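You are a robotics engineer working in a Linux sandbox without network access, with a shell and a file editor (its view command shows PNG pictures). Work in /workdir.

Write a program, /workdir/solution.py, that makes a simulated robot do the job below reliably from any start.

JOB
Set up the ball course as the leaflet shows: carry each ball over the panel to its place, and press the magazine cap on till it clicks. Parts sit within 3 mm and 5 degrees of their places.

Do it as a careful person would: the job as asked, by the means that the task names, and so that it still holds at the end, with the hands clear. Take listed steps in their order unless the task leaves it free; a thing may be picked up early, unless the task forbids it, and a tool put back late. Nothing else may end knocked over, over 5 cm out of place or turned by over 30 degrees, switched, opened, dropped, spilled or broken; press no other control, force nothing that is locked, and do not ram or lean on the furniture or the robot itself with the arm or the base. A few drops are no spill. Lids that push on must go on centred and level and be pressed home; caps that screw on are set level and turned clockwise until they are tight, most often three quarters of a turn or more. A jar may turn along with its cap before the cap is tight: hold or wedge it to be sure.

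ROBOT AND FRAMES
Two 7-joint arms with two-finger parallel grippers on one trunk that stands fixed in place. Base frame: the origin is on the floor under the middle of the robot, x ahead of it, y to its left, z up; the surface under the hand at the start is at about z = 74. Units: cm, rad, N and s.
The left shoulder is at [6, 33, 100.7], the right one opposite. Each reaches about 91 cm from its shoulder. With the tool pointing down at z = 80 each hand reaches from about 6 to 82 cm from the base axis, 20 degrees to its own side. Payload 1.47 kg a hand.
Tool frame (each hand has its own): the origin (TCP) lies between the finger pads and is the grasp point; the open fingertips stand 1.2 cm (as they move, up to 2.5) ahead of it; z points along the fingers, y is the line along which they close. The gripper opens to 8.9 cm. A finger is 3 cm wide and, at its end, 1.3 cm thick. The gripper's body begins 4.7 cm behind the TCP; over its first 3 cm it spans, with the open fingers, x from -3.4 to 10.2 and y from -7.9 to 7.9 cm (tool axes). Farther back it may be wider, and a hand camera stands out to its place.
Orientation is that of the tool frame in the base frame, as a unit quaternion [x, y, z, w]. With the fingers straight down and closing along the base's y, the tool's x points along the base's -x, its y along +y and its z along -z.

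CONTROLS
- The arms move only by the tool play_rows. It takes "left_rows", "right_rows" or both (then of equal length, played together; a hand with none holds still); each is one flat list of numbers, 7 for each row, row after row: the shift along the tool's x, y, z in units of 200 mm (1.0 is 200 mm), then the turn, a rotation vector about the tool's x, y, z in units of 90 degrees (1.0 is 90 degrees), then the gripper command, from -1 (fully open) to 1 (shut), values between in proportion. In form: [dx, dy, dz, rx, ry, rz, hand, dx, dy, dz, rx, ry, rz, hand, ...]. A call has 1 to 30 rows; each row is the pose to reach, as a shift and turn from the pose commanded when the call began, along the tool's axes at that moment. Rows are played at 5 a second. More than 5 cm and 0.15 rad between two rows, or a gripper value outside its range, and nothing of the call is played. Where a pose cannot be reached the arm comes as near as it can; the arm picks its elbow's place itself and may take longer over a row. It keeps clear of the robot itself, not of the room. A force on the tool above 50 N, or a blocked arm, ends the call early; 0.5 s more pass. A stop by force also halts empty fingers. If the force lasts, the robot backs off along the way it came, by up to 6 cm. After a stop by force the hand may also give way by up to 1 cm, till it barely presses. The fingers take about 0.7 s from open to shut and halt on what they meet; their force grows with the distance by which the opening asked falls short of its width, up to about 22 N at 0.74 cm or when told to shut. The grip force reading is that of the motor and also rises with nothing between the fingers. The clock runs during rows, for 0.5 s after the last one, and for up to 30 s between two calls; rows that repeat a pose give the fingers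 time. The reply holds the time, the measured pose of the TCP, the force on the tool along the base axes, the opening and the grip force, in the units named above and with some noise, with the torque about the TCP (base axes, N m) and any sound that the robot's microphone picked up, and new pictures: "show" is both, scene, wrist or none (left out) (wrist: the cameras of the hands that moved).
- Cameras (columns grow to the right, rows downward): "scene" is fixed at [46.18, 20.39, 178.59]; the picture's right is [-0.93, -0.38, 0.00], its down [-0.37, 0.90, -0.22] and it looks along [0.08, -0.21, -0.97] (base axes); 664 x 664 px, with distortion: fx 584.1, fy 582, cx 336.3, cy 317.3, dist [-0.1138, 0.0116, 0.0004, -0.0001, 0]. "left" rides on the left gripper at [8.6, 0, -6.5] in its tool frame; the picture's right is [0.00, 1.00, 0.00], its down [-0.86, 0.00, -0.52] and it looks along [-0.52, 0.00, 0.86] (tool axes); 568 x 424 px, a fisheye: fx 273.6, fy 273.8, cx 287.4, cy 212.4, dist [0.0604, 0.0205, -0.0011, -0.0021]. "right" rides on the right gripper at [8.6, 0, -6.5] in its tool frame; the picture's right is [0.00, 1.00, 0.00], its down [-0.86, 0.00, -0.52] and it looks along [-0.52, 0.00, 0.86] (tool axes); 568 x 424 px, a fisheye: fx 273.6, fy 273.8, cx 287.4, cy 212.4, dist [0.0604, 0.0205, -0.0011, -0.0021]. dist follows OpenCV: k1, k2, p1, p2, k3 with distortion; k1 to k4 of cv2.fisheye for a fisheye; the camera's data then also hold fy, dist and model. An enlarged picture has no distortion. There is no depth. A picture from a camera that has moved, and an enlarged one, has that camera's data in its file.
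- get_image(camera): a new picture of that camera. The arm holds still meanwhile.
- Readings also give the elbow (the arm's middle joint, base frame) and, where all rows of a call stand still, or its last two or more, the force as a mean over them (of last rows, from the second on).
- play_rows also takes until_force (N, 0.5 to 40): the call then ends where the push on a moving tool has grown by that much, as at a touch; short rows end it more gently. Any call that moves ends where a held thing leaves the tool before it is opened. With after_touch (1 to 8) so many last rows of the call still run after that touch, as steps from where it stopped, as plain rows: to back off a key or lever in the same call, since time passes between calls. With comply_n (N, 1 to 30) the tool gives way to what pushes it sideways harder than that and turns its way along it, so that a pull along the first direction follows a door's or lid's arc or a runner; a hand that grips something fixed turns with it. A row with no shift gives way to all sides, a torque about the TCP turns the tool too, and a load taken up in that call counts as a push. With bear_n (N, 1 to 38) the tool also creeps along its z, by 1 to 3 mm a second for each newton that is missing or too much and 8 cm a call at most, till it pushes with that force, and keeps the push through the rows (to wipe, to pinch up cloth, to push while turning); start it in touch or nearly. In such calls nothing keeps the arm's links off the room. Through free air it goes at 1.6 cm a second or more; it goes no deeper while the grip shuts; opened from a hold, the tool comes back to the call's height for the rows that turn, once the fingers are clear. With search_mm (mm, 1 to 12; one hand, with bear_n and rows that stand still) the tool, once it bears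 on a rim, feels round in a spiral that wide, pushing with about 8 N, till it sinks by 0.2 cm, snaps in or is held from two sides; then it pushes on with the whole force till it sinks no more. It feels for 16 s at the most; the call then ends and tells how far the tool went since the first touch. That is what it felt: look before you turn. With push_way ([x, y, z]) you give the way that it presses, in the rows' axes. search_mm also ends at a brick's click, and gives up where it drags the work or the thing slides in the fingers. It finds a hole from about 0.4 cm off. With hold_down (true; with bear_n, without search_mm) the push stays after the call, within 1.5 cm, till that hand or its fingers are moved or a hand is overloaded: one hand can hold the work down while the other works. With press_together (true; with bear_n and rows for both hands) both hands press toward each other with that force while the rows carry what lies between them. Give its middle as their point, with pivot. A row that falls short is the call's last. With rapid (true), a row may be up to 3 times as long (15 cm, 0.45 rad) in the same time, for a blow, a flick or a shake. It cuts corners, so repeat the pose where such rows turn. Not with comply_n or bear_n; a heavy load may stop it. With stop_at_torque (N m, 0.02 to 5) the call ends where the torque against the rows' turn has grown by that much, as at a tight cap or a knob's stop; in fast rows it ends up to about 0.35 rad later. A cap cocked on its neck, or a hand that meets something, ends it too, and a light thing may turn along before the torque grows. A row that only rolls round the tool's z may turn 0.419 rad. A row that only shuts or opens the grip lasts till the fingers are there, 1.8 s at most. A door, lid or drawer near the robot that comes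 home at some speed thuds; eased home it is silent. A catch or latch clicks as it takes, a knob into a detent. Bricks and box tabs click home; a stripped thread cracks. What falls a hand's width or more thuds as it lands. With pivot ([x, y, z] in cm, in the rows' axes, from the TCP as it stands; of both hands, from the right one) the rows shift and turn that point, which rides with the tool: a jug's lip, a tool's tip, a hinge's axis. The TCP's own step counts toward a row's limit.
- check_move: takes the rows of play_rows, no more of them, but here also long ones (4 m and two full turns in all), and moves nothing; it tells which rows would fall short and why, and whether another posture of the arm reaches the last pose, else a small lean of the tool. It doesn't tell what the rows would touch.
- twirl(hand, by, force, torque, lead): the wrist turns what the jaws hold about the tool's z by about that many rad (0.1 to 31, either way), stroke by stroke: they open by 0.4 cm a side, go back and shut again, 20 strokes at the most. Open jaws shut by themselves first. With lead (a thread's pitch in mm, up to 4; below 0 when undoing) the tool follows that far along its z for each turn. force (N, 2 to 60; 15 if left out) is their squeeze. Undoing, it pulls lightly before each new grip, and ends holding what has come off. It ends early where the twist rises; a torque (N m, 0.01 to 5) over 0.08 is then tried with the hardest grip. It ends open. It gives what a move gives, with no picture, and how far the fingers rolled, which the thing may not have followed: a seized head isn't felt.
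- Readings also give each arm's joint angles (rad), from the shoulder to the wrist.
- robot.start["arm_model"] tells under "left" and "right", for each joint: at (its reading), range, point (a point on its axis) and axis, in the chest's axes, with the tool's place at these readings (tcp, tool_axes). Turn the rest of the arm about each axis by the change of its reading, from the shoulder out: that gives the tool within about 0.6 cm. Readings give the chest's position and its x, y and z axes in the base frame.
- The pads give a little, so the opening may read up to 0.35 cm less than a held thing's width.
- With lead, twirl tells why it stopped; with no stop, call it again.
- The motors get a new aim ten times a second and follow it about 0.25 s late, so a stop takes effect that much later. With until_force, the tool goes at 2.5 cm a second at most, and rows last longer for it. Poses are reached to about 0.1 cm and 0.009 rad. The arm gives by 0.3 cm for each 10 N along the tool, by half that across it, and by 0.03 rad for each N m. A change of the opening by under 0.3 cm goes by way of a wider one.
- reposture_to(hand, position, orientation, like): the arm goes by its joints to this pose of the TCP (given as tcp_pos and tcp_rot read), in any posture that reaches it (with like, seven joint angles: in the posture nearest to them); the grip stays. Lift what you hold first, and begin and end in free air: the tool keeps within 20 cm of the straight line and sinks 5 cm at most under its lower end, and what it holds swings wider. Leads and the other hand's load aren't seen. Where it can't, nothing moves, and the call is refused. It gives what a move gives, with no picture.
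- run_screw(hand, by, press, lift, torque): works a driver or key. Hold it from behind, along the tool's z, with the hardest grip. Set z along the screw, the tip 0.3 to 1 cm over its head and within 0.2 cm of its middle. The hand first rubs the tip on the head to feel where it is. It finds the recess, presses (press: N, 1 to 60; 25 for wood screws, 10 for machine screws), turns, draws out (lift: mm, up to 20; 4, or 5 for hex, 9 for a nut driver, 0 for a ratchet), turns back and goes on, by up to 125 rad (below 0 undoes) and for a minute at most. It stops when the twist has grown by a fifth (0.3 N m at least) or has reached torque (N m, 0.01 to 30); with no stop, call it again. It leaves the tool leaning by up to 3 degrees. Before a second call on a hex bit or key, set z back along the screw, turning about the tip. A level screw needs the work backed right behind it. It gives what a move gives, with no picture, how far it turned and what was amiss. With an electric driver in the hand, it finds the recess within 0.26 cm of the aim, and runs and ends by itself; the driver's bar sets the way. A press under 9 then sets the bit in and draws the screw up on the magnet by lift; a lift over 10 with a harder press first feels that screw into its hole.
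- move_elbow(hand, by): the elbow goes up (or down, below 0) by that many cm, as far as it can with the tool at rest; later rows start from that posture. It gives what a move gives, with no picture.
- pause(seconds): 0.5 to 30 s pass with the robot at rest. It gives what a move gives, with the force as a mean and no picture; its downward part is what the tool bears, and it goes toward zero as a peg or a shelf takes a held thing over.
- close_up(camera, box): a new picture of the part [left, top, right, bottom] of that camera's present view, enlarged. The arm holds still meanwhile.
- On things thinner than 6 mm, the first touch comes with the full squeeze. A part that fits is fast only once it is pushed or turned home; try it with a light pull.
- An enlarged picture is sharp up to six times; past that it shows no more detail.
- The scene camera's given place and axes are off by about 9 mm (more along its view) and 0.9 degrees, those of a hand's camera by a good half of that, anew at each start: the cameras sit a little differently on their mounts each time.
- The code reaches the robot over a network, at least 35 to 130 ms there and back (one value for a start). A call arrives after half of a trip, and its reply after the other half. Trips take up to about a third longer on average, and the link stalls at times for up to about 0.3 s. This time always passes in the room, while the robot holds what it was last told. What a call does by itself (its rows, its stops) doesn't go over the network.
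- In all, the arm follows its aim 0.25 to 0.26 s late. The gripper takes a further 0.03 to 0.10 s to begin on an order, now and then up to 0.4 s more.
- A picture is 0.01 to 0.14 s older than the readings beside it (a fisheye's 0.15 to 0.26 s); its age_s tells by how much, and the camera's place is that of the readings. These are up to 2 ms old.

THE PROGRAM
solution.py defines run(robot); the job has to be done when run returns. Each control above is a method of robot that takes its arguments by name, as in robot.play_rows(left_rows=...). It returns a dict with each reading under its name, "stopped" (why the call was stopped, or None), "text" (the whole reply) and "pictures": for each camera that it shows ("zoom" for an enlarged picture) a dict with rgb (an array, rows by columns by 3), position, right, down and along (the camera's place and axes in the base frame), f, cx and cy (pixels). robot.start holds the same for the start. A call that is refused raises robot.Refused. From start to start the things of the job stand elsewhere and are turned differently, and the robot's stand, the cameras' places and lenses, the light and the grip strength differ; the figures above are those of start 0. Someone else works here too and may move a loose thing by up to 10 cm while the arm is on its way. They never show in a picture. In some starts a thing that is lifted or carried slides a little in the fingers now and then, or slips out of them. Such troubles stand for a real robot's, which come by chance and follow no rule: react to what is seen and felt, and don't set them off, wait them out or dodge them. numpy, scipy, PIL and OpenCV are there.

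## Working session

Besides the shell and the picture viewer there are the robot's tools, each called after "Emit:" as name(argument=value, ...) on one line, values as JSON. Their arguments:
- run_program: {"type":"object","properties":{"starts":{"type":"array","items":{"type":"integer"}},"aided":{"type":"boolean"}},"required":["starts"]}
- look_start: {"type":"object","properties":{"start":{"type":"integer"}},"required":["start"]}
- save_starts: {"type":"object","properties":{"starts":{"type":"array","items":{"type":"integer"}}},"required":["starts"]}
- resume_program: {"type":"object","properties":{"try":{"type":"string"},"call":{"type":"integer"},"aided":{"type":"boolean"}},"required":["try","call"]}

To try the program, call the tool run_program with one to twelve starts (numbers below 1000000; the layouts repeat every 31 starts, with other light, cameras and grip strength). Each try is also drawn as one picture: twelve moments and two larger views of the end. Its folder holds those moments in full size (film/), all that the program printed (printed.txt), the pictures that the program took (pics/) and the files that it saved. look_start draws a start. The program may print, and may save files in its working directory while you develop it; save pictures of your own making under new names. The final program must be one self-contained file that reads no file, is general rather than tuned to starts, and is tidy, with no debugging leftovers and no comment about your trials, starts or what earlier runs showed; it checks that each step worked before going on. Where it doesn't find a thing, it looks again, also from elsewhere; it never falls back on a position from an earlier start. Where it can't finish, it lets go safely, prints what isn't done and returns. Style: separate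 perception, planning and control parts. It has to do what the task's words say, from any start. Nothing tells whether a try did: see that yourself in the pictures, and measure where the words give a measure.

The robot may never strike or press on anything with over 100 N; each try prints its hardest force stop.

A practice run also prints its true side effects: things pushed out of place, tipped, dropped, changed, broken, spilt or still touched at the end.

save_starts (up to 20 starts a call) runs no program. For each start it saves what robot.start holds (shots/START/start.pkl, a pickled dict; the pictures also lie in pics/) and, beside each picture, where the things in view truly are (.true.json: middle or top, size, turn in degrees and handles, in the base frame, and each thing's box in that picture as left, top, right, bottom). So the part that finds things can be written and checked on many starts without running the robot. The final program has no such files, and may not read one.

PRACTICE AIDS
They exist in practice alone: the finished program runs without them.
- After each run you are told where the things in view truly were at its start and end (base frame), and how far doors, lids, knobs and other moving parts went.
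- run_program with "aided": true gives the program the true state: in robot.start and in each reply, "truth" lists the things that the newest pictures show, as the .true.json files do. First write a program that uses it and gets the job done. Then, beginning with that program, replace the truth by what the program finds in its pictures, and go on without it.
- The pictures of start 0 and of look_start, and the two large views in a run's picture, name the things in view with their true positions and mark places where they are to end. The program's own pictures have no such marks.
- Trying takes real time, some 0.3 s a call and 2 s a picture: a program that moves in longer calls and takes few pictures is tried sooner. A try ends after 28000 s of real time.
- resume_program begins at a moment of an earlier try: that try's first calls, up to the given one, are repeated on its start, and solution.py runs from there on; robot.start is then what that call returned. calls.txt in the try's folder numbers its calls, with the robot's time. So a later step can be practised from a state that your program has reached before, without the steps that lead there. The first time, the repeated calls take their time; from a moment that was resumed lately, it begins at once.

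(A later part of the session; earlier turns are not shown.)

```bash
cd /workdir; ls; wc -l src/*.py; cat build.sh; cat src/a_head.py src/b_things.py
```

```text
build.sh
dev
pics
runs
shots
solution.py
src
src_v1
start0
v
  228 src/a_head.py
  253 src/b_things.py
  295 src/c_views.py
  216 src/d_find.py
   82 src/e_kin.py
  352 src/f_plan.py
  122 src/g_control.py
  494 src/h_job.py
 2042 total
#!/bin/sh
cd /workdir
if [ "$1" = final ]; then cat src/[a-z]_*.py > solution.py; else cat src/[a-z]_*.py dev/rec.py > solution.py; fi
python3 -c "import ast;ast.parse(open('solution.py').read())"
"""Sets up the ball course shown on the leaflet with a two-armed robot.

The file has five parts: geometry, perception, planning, control and the job itself.
Lengths are in cm, forces in N and angles in degrees unless a name says otherwise.
"""
import itertools
from collections import Counter
from contextlib import suppress
from functools import cached_property
from typing import NamedTuple

import cv2
import numpy as np
from scipy.linalg import block_diag
from scipy.spatial.transform import Rotation

# ======================================================================================
# Geometry
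# ======================================================================================

X, Y, Z = np.eye(3)
TABLE = 74.0


def unit(v):
    v = np.asarray(v, float)
    return v / np.maximum(np.linalg.norm(v, axis=-1, keepdims=True), 1e-12)


def turn(axis, degrees):
    return Rotation.from_rotvec(np.radians(degrees) * np.asarray(axis, float)).as_matrix()


def rotvec(matrix):
    return Rotation.from_matrix(matrix).as_rotvec()


def from_rotvec(vector):
    return Rotation.from_rotvec(vector).as_matrix()


def angle_between(a, b):
    return float(np.degrees(np.arccos(np.clip(unit(a) @ unit(b), -1, 1))))


def aligning(a, b):
    """The smallest rotation that takes direction a to direction b."""
    axis = np.cross(a, b)
    return turn(unit(axis if np.linalg.norm(axis) > 1e-9 else np.cross(a, [0.6, 0.8, 0.1])), angle_between(a, b))


def azimuth(v):
    return float(np.degrees(np.arctan2(v[1], v[0])))


def wrap(degrees, period=360.0):
    return (degrees + period / 2) % period - period / 2


def ramp(x, low, high):
    return np.clip((x - low) / (high - low), 0, 1)


class Pose:
    """A position p and a rotation R. Calling it takes points from its own frame outward."""

    def __init__(self, p=(0, 0, 0), R=np.eye(3)):
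        self.p, self.R = np.array(p, float), np.array(R, float)

    def __call__(self, points):
        return np.asarray(points, float) @ self.R.T + self.p

    def __matmul__(self, other):
        return Pose(self(other.p), self.R @ other.R)

    def inverse(self):
        return Pose(-self.p @ self.R, self.R.T)

    def shifted(self, shift):
        return Pose(self.p + shift, self.R)

    def near(self, other, cm, degrees):
        return np.linalg.norm(self.p - other.p) < cm and np.linalg.norm(rotvec(self.R.T @ other.R)) < np.radians(degrees)

    @property
    def axis(self):
        return self.R[:, 2]


class Solids(NamedTuple):
    """A union of boxes, cylinders and spheres; `curved` marks the axes along which each is round."""
    centre: np.ndarray
    axes: np.ndarray
    half: np.ndarray
    curved: np.ndarray

    def placed(self, pose):
        return Solids(pose(self.centre), pose.R @ self.axes, self.half, self.curved)

    def _local(self, points):
        return np.matmul(points[None] - self.centre[:, None], self.axes)

    def distance(self, points):
        """Signed distance from each point to the nearest surface."""
        p, curved = self._local(points), self.curved[:, None]
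        radial = np.sqrt((p * p * curved).sum(-1)) - self.half[:, :1]
        radial[~self.curved[:, 0]] = -np.inf
        q = np.concatenate([np.where(curved, -np.inf, abs(p) - self.half[:, None]), radial[..., None]], -1)
        return (np.linalg.norm(np.maximum(q, 0), axis=-1) + np.minimum(q.max(-1), 0)).min(0)

    def hides(self, points, eye, grow=-0.04):
        """Tells for each point whether a solid lies between it and the eye."""
        o = self._local(points)
        d = self._local(eye[None]) - o + 1e-9
        half, curved = self.half[:, None] + grow, self.curved[:, None]
        near, far = (-half - o) / d, (half - o) / d
        enter, leave = np.minimum(near, far).max(-1), np.maximum(near, far).min(-1)
        a, b = (d * d * curved).sum(-1) + 1e-12, (o * d * curved).sum(-1)
        root = np.sqrt(np.maximum(b * b - a * ((o * o * curved).sum(-1) - half[..., 0] ** 2), 0))
        enter, leave = np.maximum(enter, (-b - root) / a), np.minimum(leave, (-b + root) / a)
        return ((enter < leave) & (leave > 0) & (enter < 1)).any(0)

    def bounds(self):
        """The lowest and the highest corner of a box round them all."""
        spans = self.axes * self.half[:, None]
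        extent = (abs(spans) * ~self.curved[:, None]).sum(-1) + np.linalg.norm(spans * self.curved[:, None], axis=-1)
        return (self.centre - extent).min(0), (self.centre + extent).max(0)

    def skin(self, spacing):
        """Points spread over the surfaces."""
        points = []
        for centre, axes, half, curved in zip(*self):
            steps = [np.linspace(-1, 1, int(np.ceil(2 * h / spacing)) + 1) for h in half]
            grid = np.stack(np.meshgrid(*steps), -1).reshape(-1, 3)
            grid = grid[abs(grid).max(1) > 0.999]
            if curved.any():
                grid[:, curved] = unit(grid[:, curved]) * abs(grid[:, curved]).max(1, keepdims=True)
            points.append(grid * half @ axes.T + centre)
        return np.vstack(points)


def join(parts):
    """Joins named tuples of arrays field by field."""
    parts = list(parts)
    return type(parts[0])(*map(np.concatenate, zip(*parts)))


def lowest(pose, body):
    """The height of the lowest point of a list of solids at this pose."""
    return join(body).placed(pose).bounds()[0][2]


def box(x, y, z, curved=(False, False, False)):
    """A box given by its extent (from, to) along each axis."""
    extent = np.array([x, y, z], float)
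    return Solids(extent.mean(1)[None], np.eye(3)[None], np.ptp(extent, axis=1)[None] / 2, np.array([curved]))


def cylinder(radius, z, at=(0, 0)):
    return box((at[0] - radius, at[0] + radius), (at[1] - radius, at[1] + radius), z, (True, True, False))


def sphere(radius):
    return box(*[(-radius, radius)] * 3, (True, True, True))


class Outline(NamedTuple):
    """Points on the edges of a thing, with the way the colour changes on leaving it (zero: any way)."""
    point: np.ndarray
    tangent: np.ndarray
    outward: np.ndarray
    change: np.ndarray

    def where(self, keep):
        return Outline(*(field[keep] for field in self))


LEAVING = {None: (0, 0, 0), "white": (-1, -1, -1), "black": (1, 1, 1), "blue": (1, 0, -1), "red": (-2, 1, 1),
           "green": (2, -3, 2), "orange": (-1, 0, 1), "yellow": (-1, -1, 2), "tinted": (0, 1, 2)}


def outline(point, tangent, outward, colour):
    fields = (point, tangent, outward, unit(LEAVING[colour]))
    return Outline(*(np.broadcast_to(np.asarray(f, float), np.shape(point)) for f in fields))


def spokes(count):
    a = np.linspace(0, 2 * np.pi, count, endpoint=False)
    return np.column_stack([np.cos(a), np.sin(a), 0 * a])


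def ring(radius, centre, colour=None, out=1, up=0, count=40):
    radial = spokes(count)
    return outline(centre + radius * radial, np.cross(Z, radial), out * radial + up * Z, colour)


def line(a, b, count, outward=Z, colour=None):
    a, b = np.array(a, float), np.array(b, float)
    return outline(a + np.outer((np.arange(count) + 0.5) / count, b - a), unit(b - a), outward, colour)


def flanks(radius, z, eye, colour=None, count=14):
    """The two sides of a cylinder about the z axis as the eye sees them."""
    toward = unit(eye * [1, 1, 0])
    cos = min(radius / max(np.hypot(*eye[:2]), 1e-6), 1.0)
    sides = [cos * toward + s * np.sqrt(1 - cos * cos) * np.cross(Z, toward) for s in (-1, 1)]
    edges = join(line(radius * n + z[0] * Z, radius * n + z[1] * Z, count, n, colour) for n in sides)
    return edges.where(np.full(2 * count, cos < 0.8))


def end_silhouette(radius, z, up, eye, colour=None, count=40):
    """The part of a cylinder's end circle (up: 1 the top, -1 the foot) that borders on the background."""
    edges, radial = ring(radius, z * Z, colour, 1, up, count), spokes(count)
    sight = eye - edges.point
    return edges.where(((sight * radial).sum(1) > 0) != (up * sight[:, 2] > 0))


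def box_silhouette(solid, eye, colour=None, spacing=0.5):
    centre, axes, half = solid.centre[0], solid.axes[0], solid.half[0]
    eye, edges = (eye - centre) @ axes, []
    for i, s, t in itertools.product(range(3), (-1, 1), (-1, 1)):
        j, k = (i + 1) % 3, (i + 2) % 3
        if (s * eye[j] > half[j]) != (t * eye[k] > half[k]):
            middle, along = centre + s * half[j] * axes[:, j] + t * half[k] * axes[:, k], half[i] * axes[:, i]
            count = max(3, int(2 * half[i] / spacing))
            edges.append(line(middle - along, middle + along, count, s * axes[:, j] + t * axes[:, k], colour))
    return join(edges)


# The things. Each has its origin in the middle of its foot (a ball: at its centre) and its z axis up.

class Thing:
    """A loose thing, as perception and planning know it.

    `solids` is the room it takes, `cover` the part that hides its own edges, `marks` a list of
    (colour, weight, points) that tell it from its surroundings, and `rests` the ways it can lie on a level.
    """
    cover = None
    round_about = []
    rests = [[Pose()]]
    reaches = (0.4, 0.25, 0.15, 0.1)
    trials = 3

    @cached_property
    def skin(self):
        return self.solids.skin(0.7 if self.solids.half.max() < 20 and self is not BINDER else 1.5)

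    @cached_property
    def middle(self):
        return np.mean(self.solids.bounds(), axis=0)

    @cached_property
    def handle(self):
        """The point that closing fingers take between them."""
        return self.middle

    def __repr__(self):
        return self.name


class Panel(Thing):
    """The fixed base of the course: x runs from its blue front strip to the back, y to the magazine's end."""
    name = "panel"
    TOP, SOCKET_DEPTH = 3.0, 2.2
    TUBE_MOUTH = np.array([0, 11.5, TOP + 2.8])
    NEAR_MOUTH = np.array([-4, -11, TOP + 2.6])
    FAR_MOUTH = np.array([4, -11, TOP + 2.6])
    GUIDE_MOUTH = np.array([0, 0, TOP + 4.0])
    BASE = box((-8, 8), (-17.4, 17.4), (0, TOP))
    SLATS = np.arange(-16, 17, 2.0)
    solids = join([BASE, box((-6, 6), (-19.3, 19.3), (0, 0.6)),
                   cylinder(3.08, (TOP, TUBE_MOUTH[2]), TUBE_MOUTH),
                   cylinder(1.37, (TOP, NEAR_MOUTH[2]), NEAR_MOUTH), cylinder(1.37, (TOP, FAR_MOUTH[2]), FAR_MOUTH),
                   box((-7.16, -5.26), (-0.98, 0.98), (TOP, GUIDE_MOUTH[2])),
                   box((5.26, 7.16), (-0.98, 0.98), (TOP, GUIDE_MOUTH[2]))])
    cover = solids

    def outline(self, eye):
        edges = [ring(3.08, self.TUBE_MOUTH, count=60), ring(2.53, self.TUBE_MOUTH, count=60)]
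        edges += [ring(r, mouth, count=30) for mouth in (self.NEAR_MOUTH, self.FAR_MOUTH) for r in (1.37, 0.98)]
        top = self.GUIDE_MOUTH[2]
        for s in (-1, 1):
            edges.append(line((7.16 * s, -0.8, top), (7.16 * s, 0.8, top), 10))
            for t in (-1, 1):
                edges.append(line((7.0 * s, 0.98 * t, top), (5.4 * s, 0.98 * t, top), 6))
                edges.append(line((5.26 * s, 0.6 * t, top), (5.26 * s, 0.9 * t, top), 3))
        for y in self.SLATS:
            away = 1 if y > eye[1] else -1
            edges.append(line((-7.4, y + 0.75 * away, self.TOP), (7.8, y + 0.75 * away, self.TOP), 8, away * Y, "white"))
            edges.append(line((-7.63, y - 0.6, self.TOP), (-7.63, y + 0.6, self.TOP), 3, X, "blue"))
            edges.append(line((7.97, y - 0.6, self.TOP), (7.97, y + 0.6, self.TOP), 2))
        return join(edges)

    def brightness(self, x, y):
        """How light the top is at the given places, against the table."""
        grey = np.ones_like(x)
        on = (abs(x) < 8) & (abs(y) < 17.4)
        grey[on & ((abs(wrap(y, 2.0)) > 0.75) | (abs(y) > 16.75))] = 0.2
        grey[on & (x < -7.63)] = 0.5
        grey[np.hypot(abs(x) - 4, y - self.FAR_MOUTH[1]) < 2.1] = 0.2
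        grey[np.hypot(x, y - self.TUBE_MOUTH[1]) < 3.2] = 1.0
        return grey



def turned(rest, period=360, step=10):
    return [Pose(R=turn(Z, yaw)) @ rest for yaw in range(0, period, step)]


def on_axis(heights):
    return np.outer(heights, Z)


def grid(x, y, z):
    return np.array(list(itertools.product(x, y, z)), float)


class Ball(Thing):
    RADIUS, width = 1.9, 3.8
    solids, round_about = sphere(RADIUS), [0, 1, 2]
    rests = [[Pose(RADIUS * Z)]]

    def __init__(self, colour):
        self.name, self.colour = colour + " ball", colour
        self.marks = [(colour, 1, np.vstack([0 * Z, 1.1 * spokes(8)])), (colour, -1, 3.2 * spokes(12))]

    def outline(self, eye):
        share, facing = self.RADIUS / np.linalg.norm(eye), aligning(Z, eye)
        edges = ring(self.RADIUS * np.sqrt(1 - share ** 2), self.RADIUS * share * Z, None if self.colour == "white" else self.colour, count=48)
        return edges._replace(**{key: getattr(edges, key) @ facing.T for key in ("point", "tangent", "outward")})


class Cap(Thing):
    name = "cap"
    RADIUS, HEIGHT, SKIRT, width = 2.75, 1.8, 0.8, 5.5
    solids, round_about = cylinder(RADIUS, (0, HEIGHT)), [2]
    marks = [("blue", 1, np.vstack([0 * Z, 2 * spokes(10)]) + Z), ("blue", -1, 4.2 * spokes(12) + Z)]

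    def outline(self, eye):
        return join([end_silhouette(self.RADIUS - 0.05, self.HEIGHT - 0.05, 1, eye, "blue", 60),
                     end_silhouette(self.RADIUS, 0.05, -1, eye, "blue", 60), flanks(self.RADIUS, (0.3, 1.5), eye, "blue", 4)])


class Tube(Thing):
    name = "tube"
    RADIUS, HEIGHT, BAND, width = 2.34, 12.2, (10.2, 11.0), 4.68
    solids, round_about = cylinder(RADIUS, (0, HEIGHT)), [2]
    marks = [("azure", 1.0, RADIUS * spokes(16) + 10.6 * Z), ("beige", 0.7, on_axis(np.arange(2, 9))),
             ("beige", -0.5, np.vstack([5.5 * spokes(8) + 3 * Z, 5.5 * spokes(8) + 7 * Z])), ("azure", -0.5, on_axis([3, 5]))]
    rests, trials = [[Pose()], turned(Pose((-HEIGHT / 2, 0, RADIUS), turn(Y, 90)))], 12

    def outline(self, eye):
        return join([ring(self.RADIUS + 0.02, self.BAND[0] * Z, "blue", 0, -1), ring(self.RADIUS + 0.02, self.BAND[1] * Z, "blue", 0, 1),
                     flanks(self.RADIUS, (0.5, 9.8), eye, "tinted"), end_silhouette(self.RADIUS, 0, -1, eye),
                     end_silhouette(self.RADIUS, self.HEIGHT + 0.04, 1, eye)])


class Stand(Thing):
    STEM, CUP, HOLLOW, CUP_HEIGHT, width = 0.79, 2.1, 1.3, 1.2, 4.2
    round_about, trials = [2], 12

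    def __init__(self, name, height, cup_colour):
        self.name, self.height, self.neck, self.cup_colour = name, height, height - self.CUP_HEIGHT, cup_colour
        self.handle = (height - self.CUP_HEIGHT / 2) * Z
        self.solids = self.cover = join([cylinder(self.STEM, (0, self.neck)), cylinder(self.CUP, (self.neck, height))])
        self.skin = cylinder(self.CUP + 0.2, (0, height)).skin(0.7)  # a hand from above cannot use the room under the cup
        stem, cup = np.arange(0.5, self.neck - 0.9), 1.5 * spokes(8) + (height - 0.6) * Z
        self.marks = [("azure", 1.5, on_axis(stem)), ("azure", -1, np.vstack([2.2 * spokes(8) + 2 * Z, on_axis([-1.5, height + 1])])),
                      (cup_colour, 0.4, cup)]
        lean = 90 - np.degrees(np.arctan2(self.CUP - self.STEM, self.neck))
        self.rests = [[Pose()], turned(Pose((-height / 2, 0, self.STEM * np.sin(np.radians(lean))), turn(Y, lean)))]

    def outline(self, eye):
        colour = "white" if self.cup_colour == "white" else None
        return join([ring(self.CUP, self.height * Z, count=48), ring(self.HOLLOW, self.height * Z, count=24),
                     end_silhouette(self.CUP, self.neck, -1, eye), flanks(self.CUP, (self.neck + 0.2, self.height - 0.2), eye, colour, 3),
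                     flanks(self.STEM, (0.3, self.neck - 0.2), eye, "blue", int(3 * self.neck)),
                     end_silhouette(self.STEM, 0.03, -1, eye, "blue", 20)])


class Plate(Thing):
    name = "hurdle plate"
    HEIGHT, width = 8.5, 0.6
    UPSIDE_DOWN = Pose(HEIGHT * Z, turn(Y, 180))
    solids = box((-6, 6), (-0.3, 0.3), (0, HEIGHT))
    marks = [("yellow", 1, grid(np.arange(-5, 5.1, 2), [0], [2, 4, 5.5, 8.2])),
             ("black", 0.5, grid(np.arange(-5, 5.1), [0], [7.3])), ("black", -0.5, grid(np.arange(-5, 5.1), [0], [1.2])),
             ("yellow", -1, np.vstack([grid([-8, 8], [0], [4, 8]), grid([-4, 0, 4], [-5, 5], [8])]))]
    rests = [turned(Pose(), 180, 6), turned(Pose((0, HEIGHT / 2, 0.3), turn(X, 90)), 360, 6)]

    def outline(self, eye):
        tops = [line((-6, 0.3 * s, self.HEIGHT), (6, 0.3 * s, self.HEIGHT), 24, s * Y - Z, "white") for s in (-1, 1) if s * eye[1] > 1]
        return join([box_silhouette(self.solids, eye, "yellow"), *tops])


class PartsRack(Thing):
    name = "parts rack"
    BASE = box((-13, 13), (-3, 3), (0, 0.8))
    SOCKETS, SLOT = (-10.0, -3.5), Pose((7, 0, 0.8))
    solids = join([BASE, box((3, 11), (-1.1, 1.1), (0, 2.2)), *(cylinder(1.45, (0, 2.6), (x, 0)) for x in SOCKETS)])
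    cover = solids
    marks = [("grey", 1, grid(np.arange(-12, 12.1, 3), [-2.2, 2.2], [0.5])),
             ("grey", -1, np.vstack([grid(np.arange(-12, 12.1, 4), [-4.5, 4.5], [0.5]), grid([-14.5, 14.5], [-2, 0, 2], [0.5])]))]
    rests = [turned(Pose(), 360, 4)]
    reaches = (1.0, 0.6, 0.3, 0.15)

    def outline(self, eye):
        return join([box_silhouette(self.BASE, eye, "black", 1.0),
                     *(ring(r, (x, 0, 2.6), count=20) for x in self.SOCKETS for r in (0.95, 1.4))])


class BallRack(Thing):
    name = "ball rack"
    BASE = box((-6.8, 6.8), (-10.2, 10.2), (0, 0.5))
    solids = join([BASE, *(cylinder(1.75, (0, 1.1), at) for at in grid((-3.4, 3.4), (-6.8, 0, 6.8), [0]))])
    marks = [("blue", 1, grid([-6, -2, 2, 6], [-9.4, -5, 0, 5, 9.4], [0.5])),
             ("blue", -1, np.vstack([grid([-8, 8], [-9, -3, 3, 9], [0.5]), grid([-5, 0, 5], [-11.5, 11.5], [0.5])]))]
    rests = [turned(Pose(), 180, 4)]
    reaches = (1.0, 0.6, 0.3, 0.15)

    def outline(self, eye):
        return box_silhouette(self.BASE, eye, "blue", 1.0)


class Binder(Thing):
    name = "binder"
    solids = box((-14.25, 14.25), (-3.9, 3.9), (0, 31.8))
    marks = [("blue", 1, grid([-13.5, -7, 0, 7, 13.5], [-3.3, 3.3], [0.5, 4, 10])),
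             ("blue", -0.7, grid([-12, -4, 4, 12], [-5, 5], [0])), ("blue", -0.3, grid([-15.5, 15.5], [-2, 2], [0, 4]))]
    rests = [turned(Pose(), 180, 6)]
    reaches = (1.0, 0.6, 0.3, 0.15)

    def outline(self, eye):
        return box_silhouette(self.solids, eye, "blue", 1.5)


class Leaflet(Thing):
    """A card folded like a tent; its origin is the middle of the printed side's lower edge, x pointing to the back."""
    name = "leaflet"
    LEAN, LENGTH = 27.0, 29.7
    FACE = Pose(R=turn(Y, LEAN))
    SHEET = box((0, 0.1), (-21, 21), (0, LENGTH)).placed(FACE)
    solids = join([box((0, 1), (-21, 21), (0, LENGTH)).placed(FACE), box((8, 19.3), (-21, 21), (0, 20))])
    marks = [("white", 1, FACE(grid([0], np.arange(-20, 20.1, 4), [1, 4, 8]))),
             ("white", -1, np.vstack([grid([-1.5], np.arange(-20, 20.1, 5), [0]), FACE(grid([0], [-22.5, 22.5], [1, 4, 8]))]))]
    rests = [turned(Pose(), 360, 4)]
    reaches = (1.0, 0.6, 0.3, 0.15)

    def outline(self, eye):
        return box_silhouette(self.SHEET, eye, "white", 1.5)


PANEL, PLATE, TUBE, CAP = Panel(), Plate(), Tube(), Cap()
SHORT_STAND, TALL_STAND = Stand("short stand", 6.8, "grey"), Stand("tall stand", 10.8, "white")
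BLACK, WHITE, RED, ORANGE, GREEN = (Ball(colour) for colour in ("black", "white", "red", "orange", "green"))
PARTS = (PLATE, TUBE, TALL_STAND, SHORT_STAND, CAP, BLACK, WHITE, RED, ORANGE, GREEN)
PARTS_RACK, BALL_RACK, LEAFLET, BINDER = PartsRack(), BallRack(), Leaflet(), Binder()

# The gripper, in the tool frame.

OPEN = 8.9
CAMERA_MOUNT = Pose((8.62, 0, -6.46), [[0, -0.856, -0.517], [1, 0, 0], [0, -0.517, 0.856]])
HAND_BODY = join([box((-3.2, 3.2), (-5.1, 5.1), (-15.5, -4.7)), box((-0.8, 0.8), (-8.7, 8.7), (-9, -4.7)),
                  box((-5.6, -3.2), (-1.8, 1.8), (-12, -8.3)), box((7.4, 11.2), (-1.5, 1.5), (-10.2, -6)),
                  box((3.2, 7.4), (-0.8, 0.8), (-13, -9.5)), cylinder(4.6, (-29, -15.5))])


def tip_reach(opening):
    """How far the fingertips stand ahead of the TCP; the linkage swings them forward as they close."""
    return float(np.sqrt(5.5 ** 2 - (opening / 2 - 0.9) ** 2) - 3.0)


def fingers(opening):
    tip, gap, parts = tip_reach(opening), opening / 2, []
    for s in (-1, 1):
        parts += [box((-1.55, 1.55), (s * gap, s * (gap + 0.7)), (tip - 4.2, tip)),
                  box((-0.9, 0.9), (s * gap, s * (gap + 1.3)), (tip - 4.2, tip - 0.5)),
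                  box((-1.2, 1.2), (s * gap, s * (gap + 2.6)), (tip - 5.0, tip - 3.7)),
                  box((-1.2, 1.2), (s * gap, s * (gap + 3.3)), (tip - 7.4, tip - 5.0))]
    return join(parts)
```

```bash
cd /workdir; cat src/h_job.py
```

```text
class Lookout:
    """Takes the cameras where they are needed and keeps the map of the table up to date."""
    WIDE = (((-8, 24, 0), 0, 33, 46), ((4, 34, 0), 25, 50, 48))
    CLOSE = (((0, 2, 3), 40, 35, 33), ((0, 2, 3), -95, 35, 33))

    def __init__(self, rig):
        self.rig, self.table, self.watcher = rig, None, None
        self.swerves = itertools.cycle((0, -1, 1))

    def travel(self, goals):
        """Takes empty hands to the given poses, over everything that is known."""
        rig, routes = self.rig, {}
        if self.watcher in goals:
            self.watcher = None
        for side, goal in goals.items():
            if not rig.tool(side).near(goal, 1, 3):
                body = [HAND_BODY, fingers(max(rig.opening(side), rig.asked_opening[side]))]
                routes[side] = Room(self.table).flight(side, [rig.tool(side), goal], body) if self.table else [goal]
        if routes:
            rig.move(routes, "quick")

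    def park(self, *sides):
        self.travel({side: parking(side) for side in sides})
        for side in filter(self.rig.wrist_flipped, sides):
            self.unwind(side, parking(side))

    def unwind(self, side, goal):
        """Takes an empty hand to the goal by a detour that unwinds the arm's joints."""
        self.travel({side: parking(side)})
        self.rig.stretch(side)
        self.travel({side: goal})

    def tour(self, middle, enlarge=False):
        """Goes round the table with both hands, a little differently each time, and returns the views."""
        rig, views, swerve = self.rig, [], next(self.swerves)

        def station(side, offset, yaw, tilt, distance):
            target = middle + np.multiply(offset, (1, SIDES[side], 1)) + 4 * swerve * X
            return drawn_in(side, viewpoint(target, (yaw + 12 * swerve) * SIDES[side], tilt, distance))

        rig.asked_opening = dict.fromkeys(SIDES, OPEN)
        for stop in self.WIDE:
            self.travel({side: station(side, *stop) for side in SIDES})
            views += [rig.look(side) for side in SIDES]
        for side, stop in itertools.product(reversed(SIDES), self.CLOSE):
            self.travel({side: station(side, *stop), other(side): parking(other(side))})
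            views.append(rig.look(side))
            if enlarge:
                views.append(rig.close_up(side, middle + grid((-8, 8), (-17, 17), [Panel.TOP])))
        self.park(*SIDES)
        return views + [rig.look("scene")]

    def find_panel(self):
        """Finds the panel, calibrates the cameras on it, and returns the plain views that were taken for that."""
        rig = self.rig
        guess, share = rough_panel(rig.start_views())
        rig.shift({side: max(110 - rig.tool(side).p[2], 0) * Z for side in SIDES}, "quick", rest=0)
        for _ in range(3):
            if share < 0.3:
                self.travel({side: stance((40, 22 * sign, 115), 0, 35) for side, sign in SIDES.items()})
                guess, share = rough_panel([rig.look(camera) for camera in rig.cameras])
            if guess is not None:
                views = self.tour(guess.p, enlarge=True)
                panel, agreeing = calibrate(views, guess)
                if all(sum(view.camera.name == side for view in agreeing) >= 3 for side in SIDES):
                    self.table = Table(panel)
                    return [view for view in views if view.plain and (view.camera.name in SIDES or view in agreeing)]
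            share = 0.0
        raise Setback("the panel was not found")

    def search(self, views, things):
        """Looks for the things all over the table, first where they were last seen and where they belong."""
        table = self.table
        search = Search(table, views, table.panel.p[:2] + (8, -8), (42, 62))
        for thing in things:
            hints = [table.poses.pop(thing)] if thing in table.poses else []
            hints += [step.target(table) for step in STEPS if step.thing is thing and step.carrier in table.poses and not step.fall]
            if thing is PARTS_RACK and PLATE in table.poses:
                hints += [table.poses[PLATE] @ spin @ PartsRack.SLOT.inverse() for spin in spins(180)]
            pose = search.find(thing, hints)
            if pose is not None:
                table.poses[thing] = pose

    def survey(self):
        self.search(self.find_panel(), (LEAFLET, BINDER, BALL_RACK, PLATE, PARTS_RACK, *PARTS[1:]))

    def take_stock(self):
        """Looks round the table, makes sure of what has been placed and finds everything else anew."""
        table = self.table
        self.park(*SIDES)
        for step in open_steps(table)[:1]:
            if step.fall:
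                self.peek(step, "left")
        views, settled = self.tour(table.panel.p), set()
        for step in reversed(STEPS):
            if step.is_done(table):
                vouched_for = step.fall or step.thing in settled
                if vouched_for or table.examine(step.thing, [table.poses[step.thing]], views, 0).edges > 0.3:
                    settled |= {step.thing, step.carrier}
        if open_steps(table) or not settled >= set(PARTS):
            self.search(views, [thing for thing in (BALL_RACK, PARTS_RACK, *PARTS) if thing not in settled])

    def check_around(self, side, thing):
        """Makes sure from above that the thing and its loose neighbours are where they were. Returns those that are not."""
        table, view, moved = self.table, self.rig.look(side), []
        middle, loose = table.poses[thing].p, [step.thing for step in open_steps(table)]
        for near in [thing] + [t for t in loose if t is not thing and t in table.poses]:
            before = table.poses[near]
            if near is thing or np.linalg.norm(before.p - middle) < 26 and table.shows(near, view):
                sighting = table.examine(near, [before], [view], 0.44)
                if near is thing and sighting.plausible:
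                    table.poses[near] = sighting.pose
                elif near is thing or sighting.edges < 0.3:
                    pose = Search(table, [view], before.p[:2], (20, 20)).find(near)
                    if pose is not None:
                        table.poses[near] = pose
                        moved += [] if pose.near(before, 0.5, 360) else [near]
        return moved

    def pinpoint(self, side, thing):
        """Measures a loose thing in an enlarged view. Returns whether it is there."""
        before = self.table.poses[thing]
        view = self.rig.close_up(side, before(thing.skin))
        sighting = self.table.examine(thing, [before], [view], 0.66, STANDING)
        if sighting.plausible:
            self.table.poses[thing] = sighting.pose
        return sighting.plausible

    def watch(self, side, seat, holder):
        """Brings the free hand's camera to the side of the seat."""
        tool = plan_watch(self.table, side, seat, holder)
        if tool is not None:
            self.rig.asked_opening[side] = OPEN
            self.travel({side: tool})
            self.watcher = side

    def close_ups(self, side, thing, pose):
        return [self.rig.close_up(camera, pose(thing.skin), 1.5) for camera in (side, self.watcher) if camera]

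    def measure_grip(self, side, thing, grip):
        """The held thing's pose in the tool frame."""
        tool = self.rig.tool(side)
        sighting = self.table.examine_held(thing, clamped(thing, grip), self.close_ups(side, thing, tool @ grip))
        if sighting.edges < 0.25:
            raise Setback(f"the {thing} does not show between the fingers")
        return clamped(thing, tool.inverse() @ sighting.pose)

    def confirm(self, side, thing, left_at):
        """Notes the pose of a thing that has just been let go, if it shows there."""
        sighting = self.table.examine(thing, [left_at], self.close_ups(side, thing, left_at), 0.3, FREE)
        if sighting.plausible:
            self.table.poses[thing] = sighting.pose

    def peek(self, step, side):
        """Looks down the tube, and notes the step's ball there if it lies on top."""
        mouth, target = self.table.poses[TUBE](Tube.HEIGHT * Z), step.target(self.table)
        self.travel({side: viewpoint(mouth, azimuth(mouth - SHOULDERS[side]), 31, 20)})
        if self.table.colour_of(self.rig.look(side), target(0.8 * spokes(12))) == step.thing.colour:
            self.table.poses[step.thing] = target


class Handler:
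    """Picks things up, carries them and puts them in their seats."""

    def __init__(self, rig, lookout):
        self.rig, self.lookout, self.table = rig, lookout, lookout.table
        self.refused = []
        self.side = self.thing = self.grip = self.width = self.origin = None

    @property
    def holding(self):
        return self.thing is not None and abs(self.rig.opening(self.side) - self.width + 0.1) < 0.4

    @property
    def held_pose(self):
        return self.rig.tool(self.side) @ self.grip

    def height_over(self, seat):
        return (self.held_pose.p - seat.pose.p)[2]

    def check_hold(self):
        if self.thing is not None and not self.holding:
            raise Setback(f"the {self.thing} slipped out of the fingers")

    def go(self, route, pace, stop=None, **options):
        """Moves the working hand. Returns whether a touch ended the move; raises where anything else went wrong."""
        for poses in (route, route[-1:]):
            stopped = self.rig.move({self.side: poses}, pace, **options)["stopped"]
            self.check_hold()
            if stopped and "until_force" not in options:
                raise Setback(stopped)
            if stopped or self.rig.tool(self.side).near(route[-1], 1.0, 4):
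                return bool(stopped)
        self.refused.append((self.side, stop.tool if stop else route[-1]))
        raise Setback("the arm fell short of a pose")

    def shift(self, vector, pace, **options):
        self.rig.shift({self.side: vector}, pace, **options)
        self.check_hold()

    def line_up(self, tool, point, within):
        """Takes out what a move to the tool pose has left sideways at a point of the tool frame."""
        for _ in range(3):
            error = tool(point) - self.rig.tool(self.side)(point)
            if np.hypot(*error[:2]) > within:
                self.shift(error, "slow", rest=1)

    def beyond_reach(self, plan, seat):
        """The first stop of the plan that the arm would not get to from where it is, or None."""
        side, pick = plan.side, plan.pick.tool
        if not self.rig.can_follow(side, [pick]):
            return plan.pick
        route = [pick, leaned(side, pick.shifted(10 * Z)), self.hover(seat, plan.place), plan.place.tool]
        return None if self.rig.can_follow(side, route) else plan.place

    def set_out(self, seat):
        """Plans the transfer and takes the hand to high above the thing. Returns the plan."""
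        for _ in range(5):
            plan = plan_transfer(self.table, seat, self.refused)
            if plan is None:
                break
            side = self.side = plan.side
            self.lookout.park(other(side))
            self.rig.asked_opening[side] = plan.pick.opening
            self.lookout.travel({side: plan.pick.tool})
            if self.beyond_reach(plan, seat):
                self.lookout.unwind(side, plan.pick.tool)
            if not (stop := self.beyond_reach(plan, seat)):
                return plan
            self.refused.append((side, stop.tool))
        raise Setback(f"no hand can take the {seat.thing} to its place")

    def approach(self, seat):
        """Brings the open fingers right over the thing, following it if it is moved meanwhile. Returns the plan."""
        table, thing = self.table, seat.thing
        misses = 0
        for _ in range(6):
            plan, planned_at = self.set_out(seat), table.poses[thing]
            if self.lookout.check_around(self.side, thing):
                continue
            tool = following(thing, plan.pick.tool, planned_at, table.poses[thing])
            top = thing.solids.placed(table.poses[thing]).bounds()[1][2]
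            if self.go([leaned(self.side, raised(tool, [fingers(plan.pick.opening)], top + 1.5))], "slow", plan.pick, until_force=6):
                self.refused.append((self.side, plan.pick.tool))
                raise Setback(f"the hand met something on its way to the {thing}")
            if self.lookout.pinpoint(self.side, thing):
                return plan._replace(pick=plan.pick._replace(tool=following(thing, plan.pick.tool, planned_at, table.poses[thing])))
            misses += 1
            if misses == 2:
                break
        raise Setback(f"the {thing} is no longer where it was")

    def take(self, seat):
        """Picks the thing up. Returns the stop that was planned for leaving it."""
        rig, thing = self.rig, seat.thing
        plan = self.approach(seat)
        touched = self.go([plan.pick.tool.shifted(2 * Z), plan.pick.tool], "feel", plan.pick, rest=1, until_force=5)
        if touched and not rig.tool(self.side).near(plan.pick.tool, 0.25, 4):
            self.refused.append((self.side, plan.pick.tool))
            raise Setback(f"the fingers met something on their way to the {thing}")
        self.line_up(plan.pick.tool, 0 * Z, 0.12)
        rig.set_fingers(self.side, 0)
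        start = self.table.poses.pop(thing)
        self.thing, self.grip = thing, clamped(thing, rig.tool(self.side).inverse() @ start)
        self.width, self.origin = plan.width, (on_level(thing, start), plan.pick)
        if not self.holding:
            raise Setback(f"the fingers did not close on the {thing}")
        self.go([rig.tool(self.side).shifted(3 * Z)], "slow", rest=1)
        taken, self.grip = self.grip, self.lookout.measure_grip(self.side, thing, self.grip)
        aside, _, outward = (self.grip @ taken.inverse())(Z) - Z
        if outward > 1.2 or abs(aside) > 2.0:
            raise Setback(f"the {thing} slid in the fingers")
        return plan.place

    def take_fallen_plate(self, seat):
        """One hand lifts the plate by its long edges and holds it out; the other takes it by its top. Returns its stop."""
        rig, meeting = self.rig, plan_meeting(self.table, self.refused)
        stop = self.take(meeting)
        giver, taker = self.side, other(self.side)
        self.carry(meeting, stop, watched=False)
        self.go([stance(stop.tool.p, 0, 0, -45 * SIDES[giver])], "steady")
        self.grip = self.lookout.measure_grip(giver, PLATE, self.grip)
        plate = self.held_pose
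        tool = plan_takeover(plate, rig.tool(giver))
        rig.asked_opening[taker] = 3.0
        self.lookout.travel({taker: tool @ Pose(-9 * Z)})
        rig.move({taker: [tool]}, "slow", until_force=4)
        if not rig.tool(taker).near(tool, 0.6, 4) or abs(rig.set_fingers(taker, 0)[taker + "_opening"] - PLATE.width) > 0.4:
            rig.set_fingers(taker, 3.0)
            rig.shift({taker: -9 * tool.axis}, "slow")
            raise Setback("the plate could not be handed over")
        rig.set_fingers(giver, OPEN)
        rig.shift({giver: -8 * rig.tool(giver).axis}, "slow")
        self.side, self.grip, self.width = taker, clamped(PLATE, rig.tool(taker).inverse() @ plate), PLATE.width
        self.lookout.park(giver)
        stop = plan_place(self.table, seat, taker, self.grip, Stop(0.0, tool, PLATE.width + 1.5, 0.0))
        self.origin = seat, stop
        return stop

    def hover(self, seat, stop):
        return leaned(self.side, stop.tool.shifted((seat.depth + 3) * Z))

    def carry(self, seat, stop, by_way_of=(), watched=True):
        """Carries the thing, no higher than need be, to above its seat. A ball needs no watching by the other hand."""
        side, over = self.side, self.hover(seat, stop)
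        body = [HAND_BODY, fingers(self.width), self.thing.solids.placed(self.grip)]
        between = [Pose((*point[:2], over.p[2]), over.R) for point in by_way_of]
        self.lookout.park(other(side))
        level = max(lowest(tool, body) for tool in (self.rig.tool(side), over))
        self.go(Room(self.table).flight(side, [self.rig.tool(side), *between, over], body, level) + [over], "steady", stop)
        if watched and not isinstance(self.thing, Ball):
            self.lookout.watch(other(side), seat, stop.tool)

    def aim(self, seat, stop):
        """Looks how the thing sits in the fingers. Returns the stop that seats it."""
        for _ in range(4):
            self.grip = self.lookout.measure_grip(self.side, self.thing, self.grip)
            planned, stop = stop, plan_place(self.table, seat, self.side, self.grip, stop)
            if stop is None:
                raise Setback(f"the {self.thing} has turned too far in the fingers")
            if stop.tool.near(planned.tool, 1.0, 4):
                break
            if stop.tool.near(planned.tool, 8, 30):
                self.go([self.hover(seat, stop)], "slow", stop)
            else:
                self.carry(seat, stop)
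        return stop

    def lower(self, seat, stop, goal):
        """Leads the thing into its seat and pushes it home, unless it catches on the way in."""
        path = corner_first(seat.depth) if self.thing is PLATE else [Pose((seat.depth + z) * Z) for z in (0.4, -0.5)]
        first, *lead = (goal.shifted(pose.p) if self.thing is not PLATE else seat.pose @ pose @ seat.pose.inverse() @ goal for pose in path)
        self.go([first], "slow", stop, rest=1)
        self.line_up(first, self.grip.p, 0.06)
        if seat.depth > 1:
            if self.go(lead, "creep", stop, rest=0, until_force=7):
                return
            self.go([goal.shifted(0.4 * Z)], "feel", stop, rest=0, until_force=10)
        beyond = 0.5 + 0.06 * seat.push if seat.push else 0.0
        self.shift(-(self.height_over(seat) + beyond) * Z, "creep", rest=1, until_force=seat.push or 4)

    def is_seated(self, seat):
        if isinstance(self.thing, Ball):
            return self.height_over(seat) < (1.2 if seat.push else 2.0)
        self.grip = self.lookout.measure_grip(self.side, self.thing, self.grip)
        return is_at(self.thing, self.held_pose, seat.pose, 0.6 if self.thing is CAP else 0.35, 4.5)

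    def put(self, seat, stop):
        """Seats the thing, lets go of it and raises the hand. Returns where the thing was left."""
        for aside in (0 * X, 0 * X, 0 * X, *(0.15 * spokes(4))):
            stop = self.aim(seat, stop)
            self.lower(seat, stop, stop.tool.shifted(aside))
            if self.is_seated(seat):
                break
            self.shift((seat.depth + 2 - self.height_over(seat)) * Z, "slow")
        else:
            raise Setback(f"the {self.thing} did not go in")
        left_at = self.held_pose
        self.rig.set_fingers(self.side, stop.opening)
        self.thing = None
        self.go([leaned(self.side, self.rig.tool(self.side).shifted(rise * Z)) for rise in (3.5, 7)], "slow")
        return left_at

    def press_cap(self):
        """Presses on the middle of the cap with the shut fingertips."""
        self.side, stop = plan_press(self.table)
        if stop is None:
            raise Setback("no hand can press the cap")
        self.lookout.park(other(self.side))
        self.rig.asked_opening[self.side] = 0.0
        self.lookout.travel({self.side: stop.tool})
        self.go([stop.tool.shifted(1.5 * Z)], "slow", stop)
        self.shift(-4.0 * Z, "creep", rest=1, until_force=28)
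        self.go([stop.tool.shifted(2 * Z)], "slow", stop, rest=0)
        self.rig.asked_opening[self.side] = OPEN
        self.go([leaned(self.side, stop.tool.shifted(7 * Z))], "slow", stop)

    def clear_out(self):
        """After a setback: puts back what is still held, opens the fingers and raises the hand."""
        rig = self.rig
        if self.holding:
            seat, stop = self.origin
            if np.hypot(*(self.held_pose.p - seat.pose.p)[:2]) > 1.5:
                with suppress(Setback):
                    self.carry(seat, stop)
                    self.table.poses[seat.thing] = self.put(seat, stop)
            if self.holding:
                rig.shift({self.side: -(self.height_over(seat) + 1) * Z}, "feel", until_force=4)
                self.table.poses[seat.thing] = seat.pose
        if self.side:
            rig.set_fingers(self.side, min(OPEN, max(rig.opening(self.side), rig.asked_opening[self.side] - 1.5) + 1.5))
            rig.shift({self.side: 3 * Z}, "slow", rest=0)
        self.thing = None


# ======================================================================================
# The job
# ======================================================================================

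class Job:
    MOST_TRIES = 4
    MOST_CLEARINGS = 4

    def __init__(self, robot):
        self.rig = Rig(robot)
        self.lookout = Lookout(self.rig)
        self.handler = None
        self.clearings = 0
        self.cap_pressed = False

    @property
    def table(self):
        return self.lookout.table

    def to_do(self):
        return [step for step in STEPS if not (self.table and step.is_done(self.table) and (step.thing is not CAP or self.cap_pressed))]

    def make_room(self):
        """Moves things that are, or will be, hard to get at or in the way to the bare table."""
        handler = self.handler
        while self.clearings < self.MOST_CLEARINGS and (seat := plan_clearing(self.table, handler.refused)):
            self.clearings += 1
            stop = handler.take(seat)
            handler.carry(seat, stop)
            self.lookout.confirm(handler.side, seat.thing, handler.put(seat, stop))

    def bring(self, step):
        """Takes the step's thing to its place and looks whether it is there."""
        handler, thing = self.handler, step.thing
        if thing not in self.table.poses:
            raise Setback(f"the {thing} was not found")
        self.make_room()
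        seat = step.seat(self.table)
        fallen_plate = thing is PLATE and is_lying(thing, self.table.poses[thing])
        stop = handler.take_fallen_plate(seat) if fallen_plate else handler.take(seat)
        handler.carry(seat, stop, [self.table.panel(2 * Y)] if isinstance(thing, Ball) else [])
        left_at = handler.put(seat, stop)
        if step.fall:
            self.lookout.peek(step, handler.side)
        else:
            self.lookout.confirm(handler.side, thing, left_at)

    def close_magazine(self, step):
        """Puts the cap on, and presses it once more if it has not clicked or does not sit right."""
        if not step.is_done(self.table, 2.0, 20):
            clicks = self.rig.clicks
            self.bring(step)
            self.cap_pressed = self.rig.clicks > clicks
        if step in self.to_do() and step.is_done(self.table, 2.0, 20):
            self.handler.press_cap()
            self.cap_pressed = True
            del self.table.poses[CAP]
            self.lookout.confirm(self.handler.side, CAP, step.target(self.table))

    def take_step(self, step):
        (self.close_magazine if step.thing is CAP else self.bring)(step)
        if step in self.to_do():
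            raise Setback(f"the {step.thing} does not show at its place")

    def work(self):
        """Takes the open steps in their order, and looks everything over after a setback and at the end."""
        tries = Counter()
        while steps := self.to_do():
            step = steps[0]
            tries[step.thing] += 1
            if tries[step.thing] > self.MOST_TRIES:
                raise Setback(f"the {step.thing} could not be put in its place")
            try:
                self.take_step(step)
                if self.to_do():
                    continue
            except Setback as trouble:
                print(f"Setback: {trouble}.")
                with suppress(Setback):
                    self.handler.clear_out()
            with suppress(Setback):
                self.lookout.take_stock()

    def run(self):
        """Returns the things that are not at their places in the end."""
        try:
            self.lookout.survey()
            self.handler = Handler(self.rig, self.lookout)
            self.work()
        except Setback as trouble:
            print(f"Giving up: {trouble}.")
        return [step.thing for step in self.to_do()]


def run(robot):
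    left = Job(robot).run()
    print("Not in place: " + ", ".join(map(str, left)) if left else "The ball course is set up.")
```

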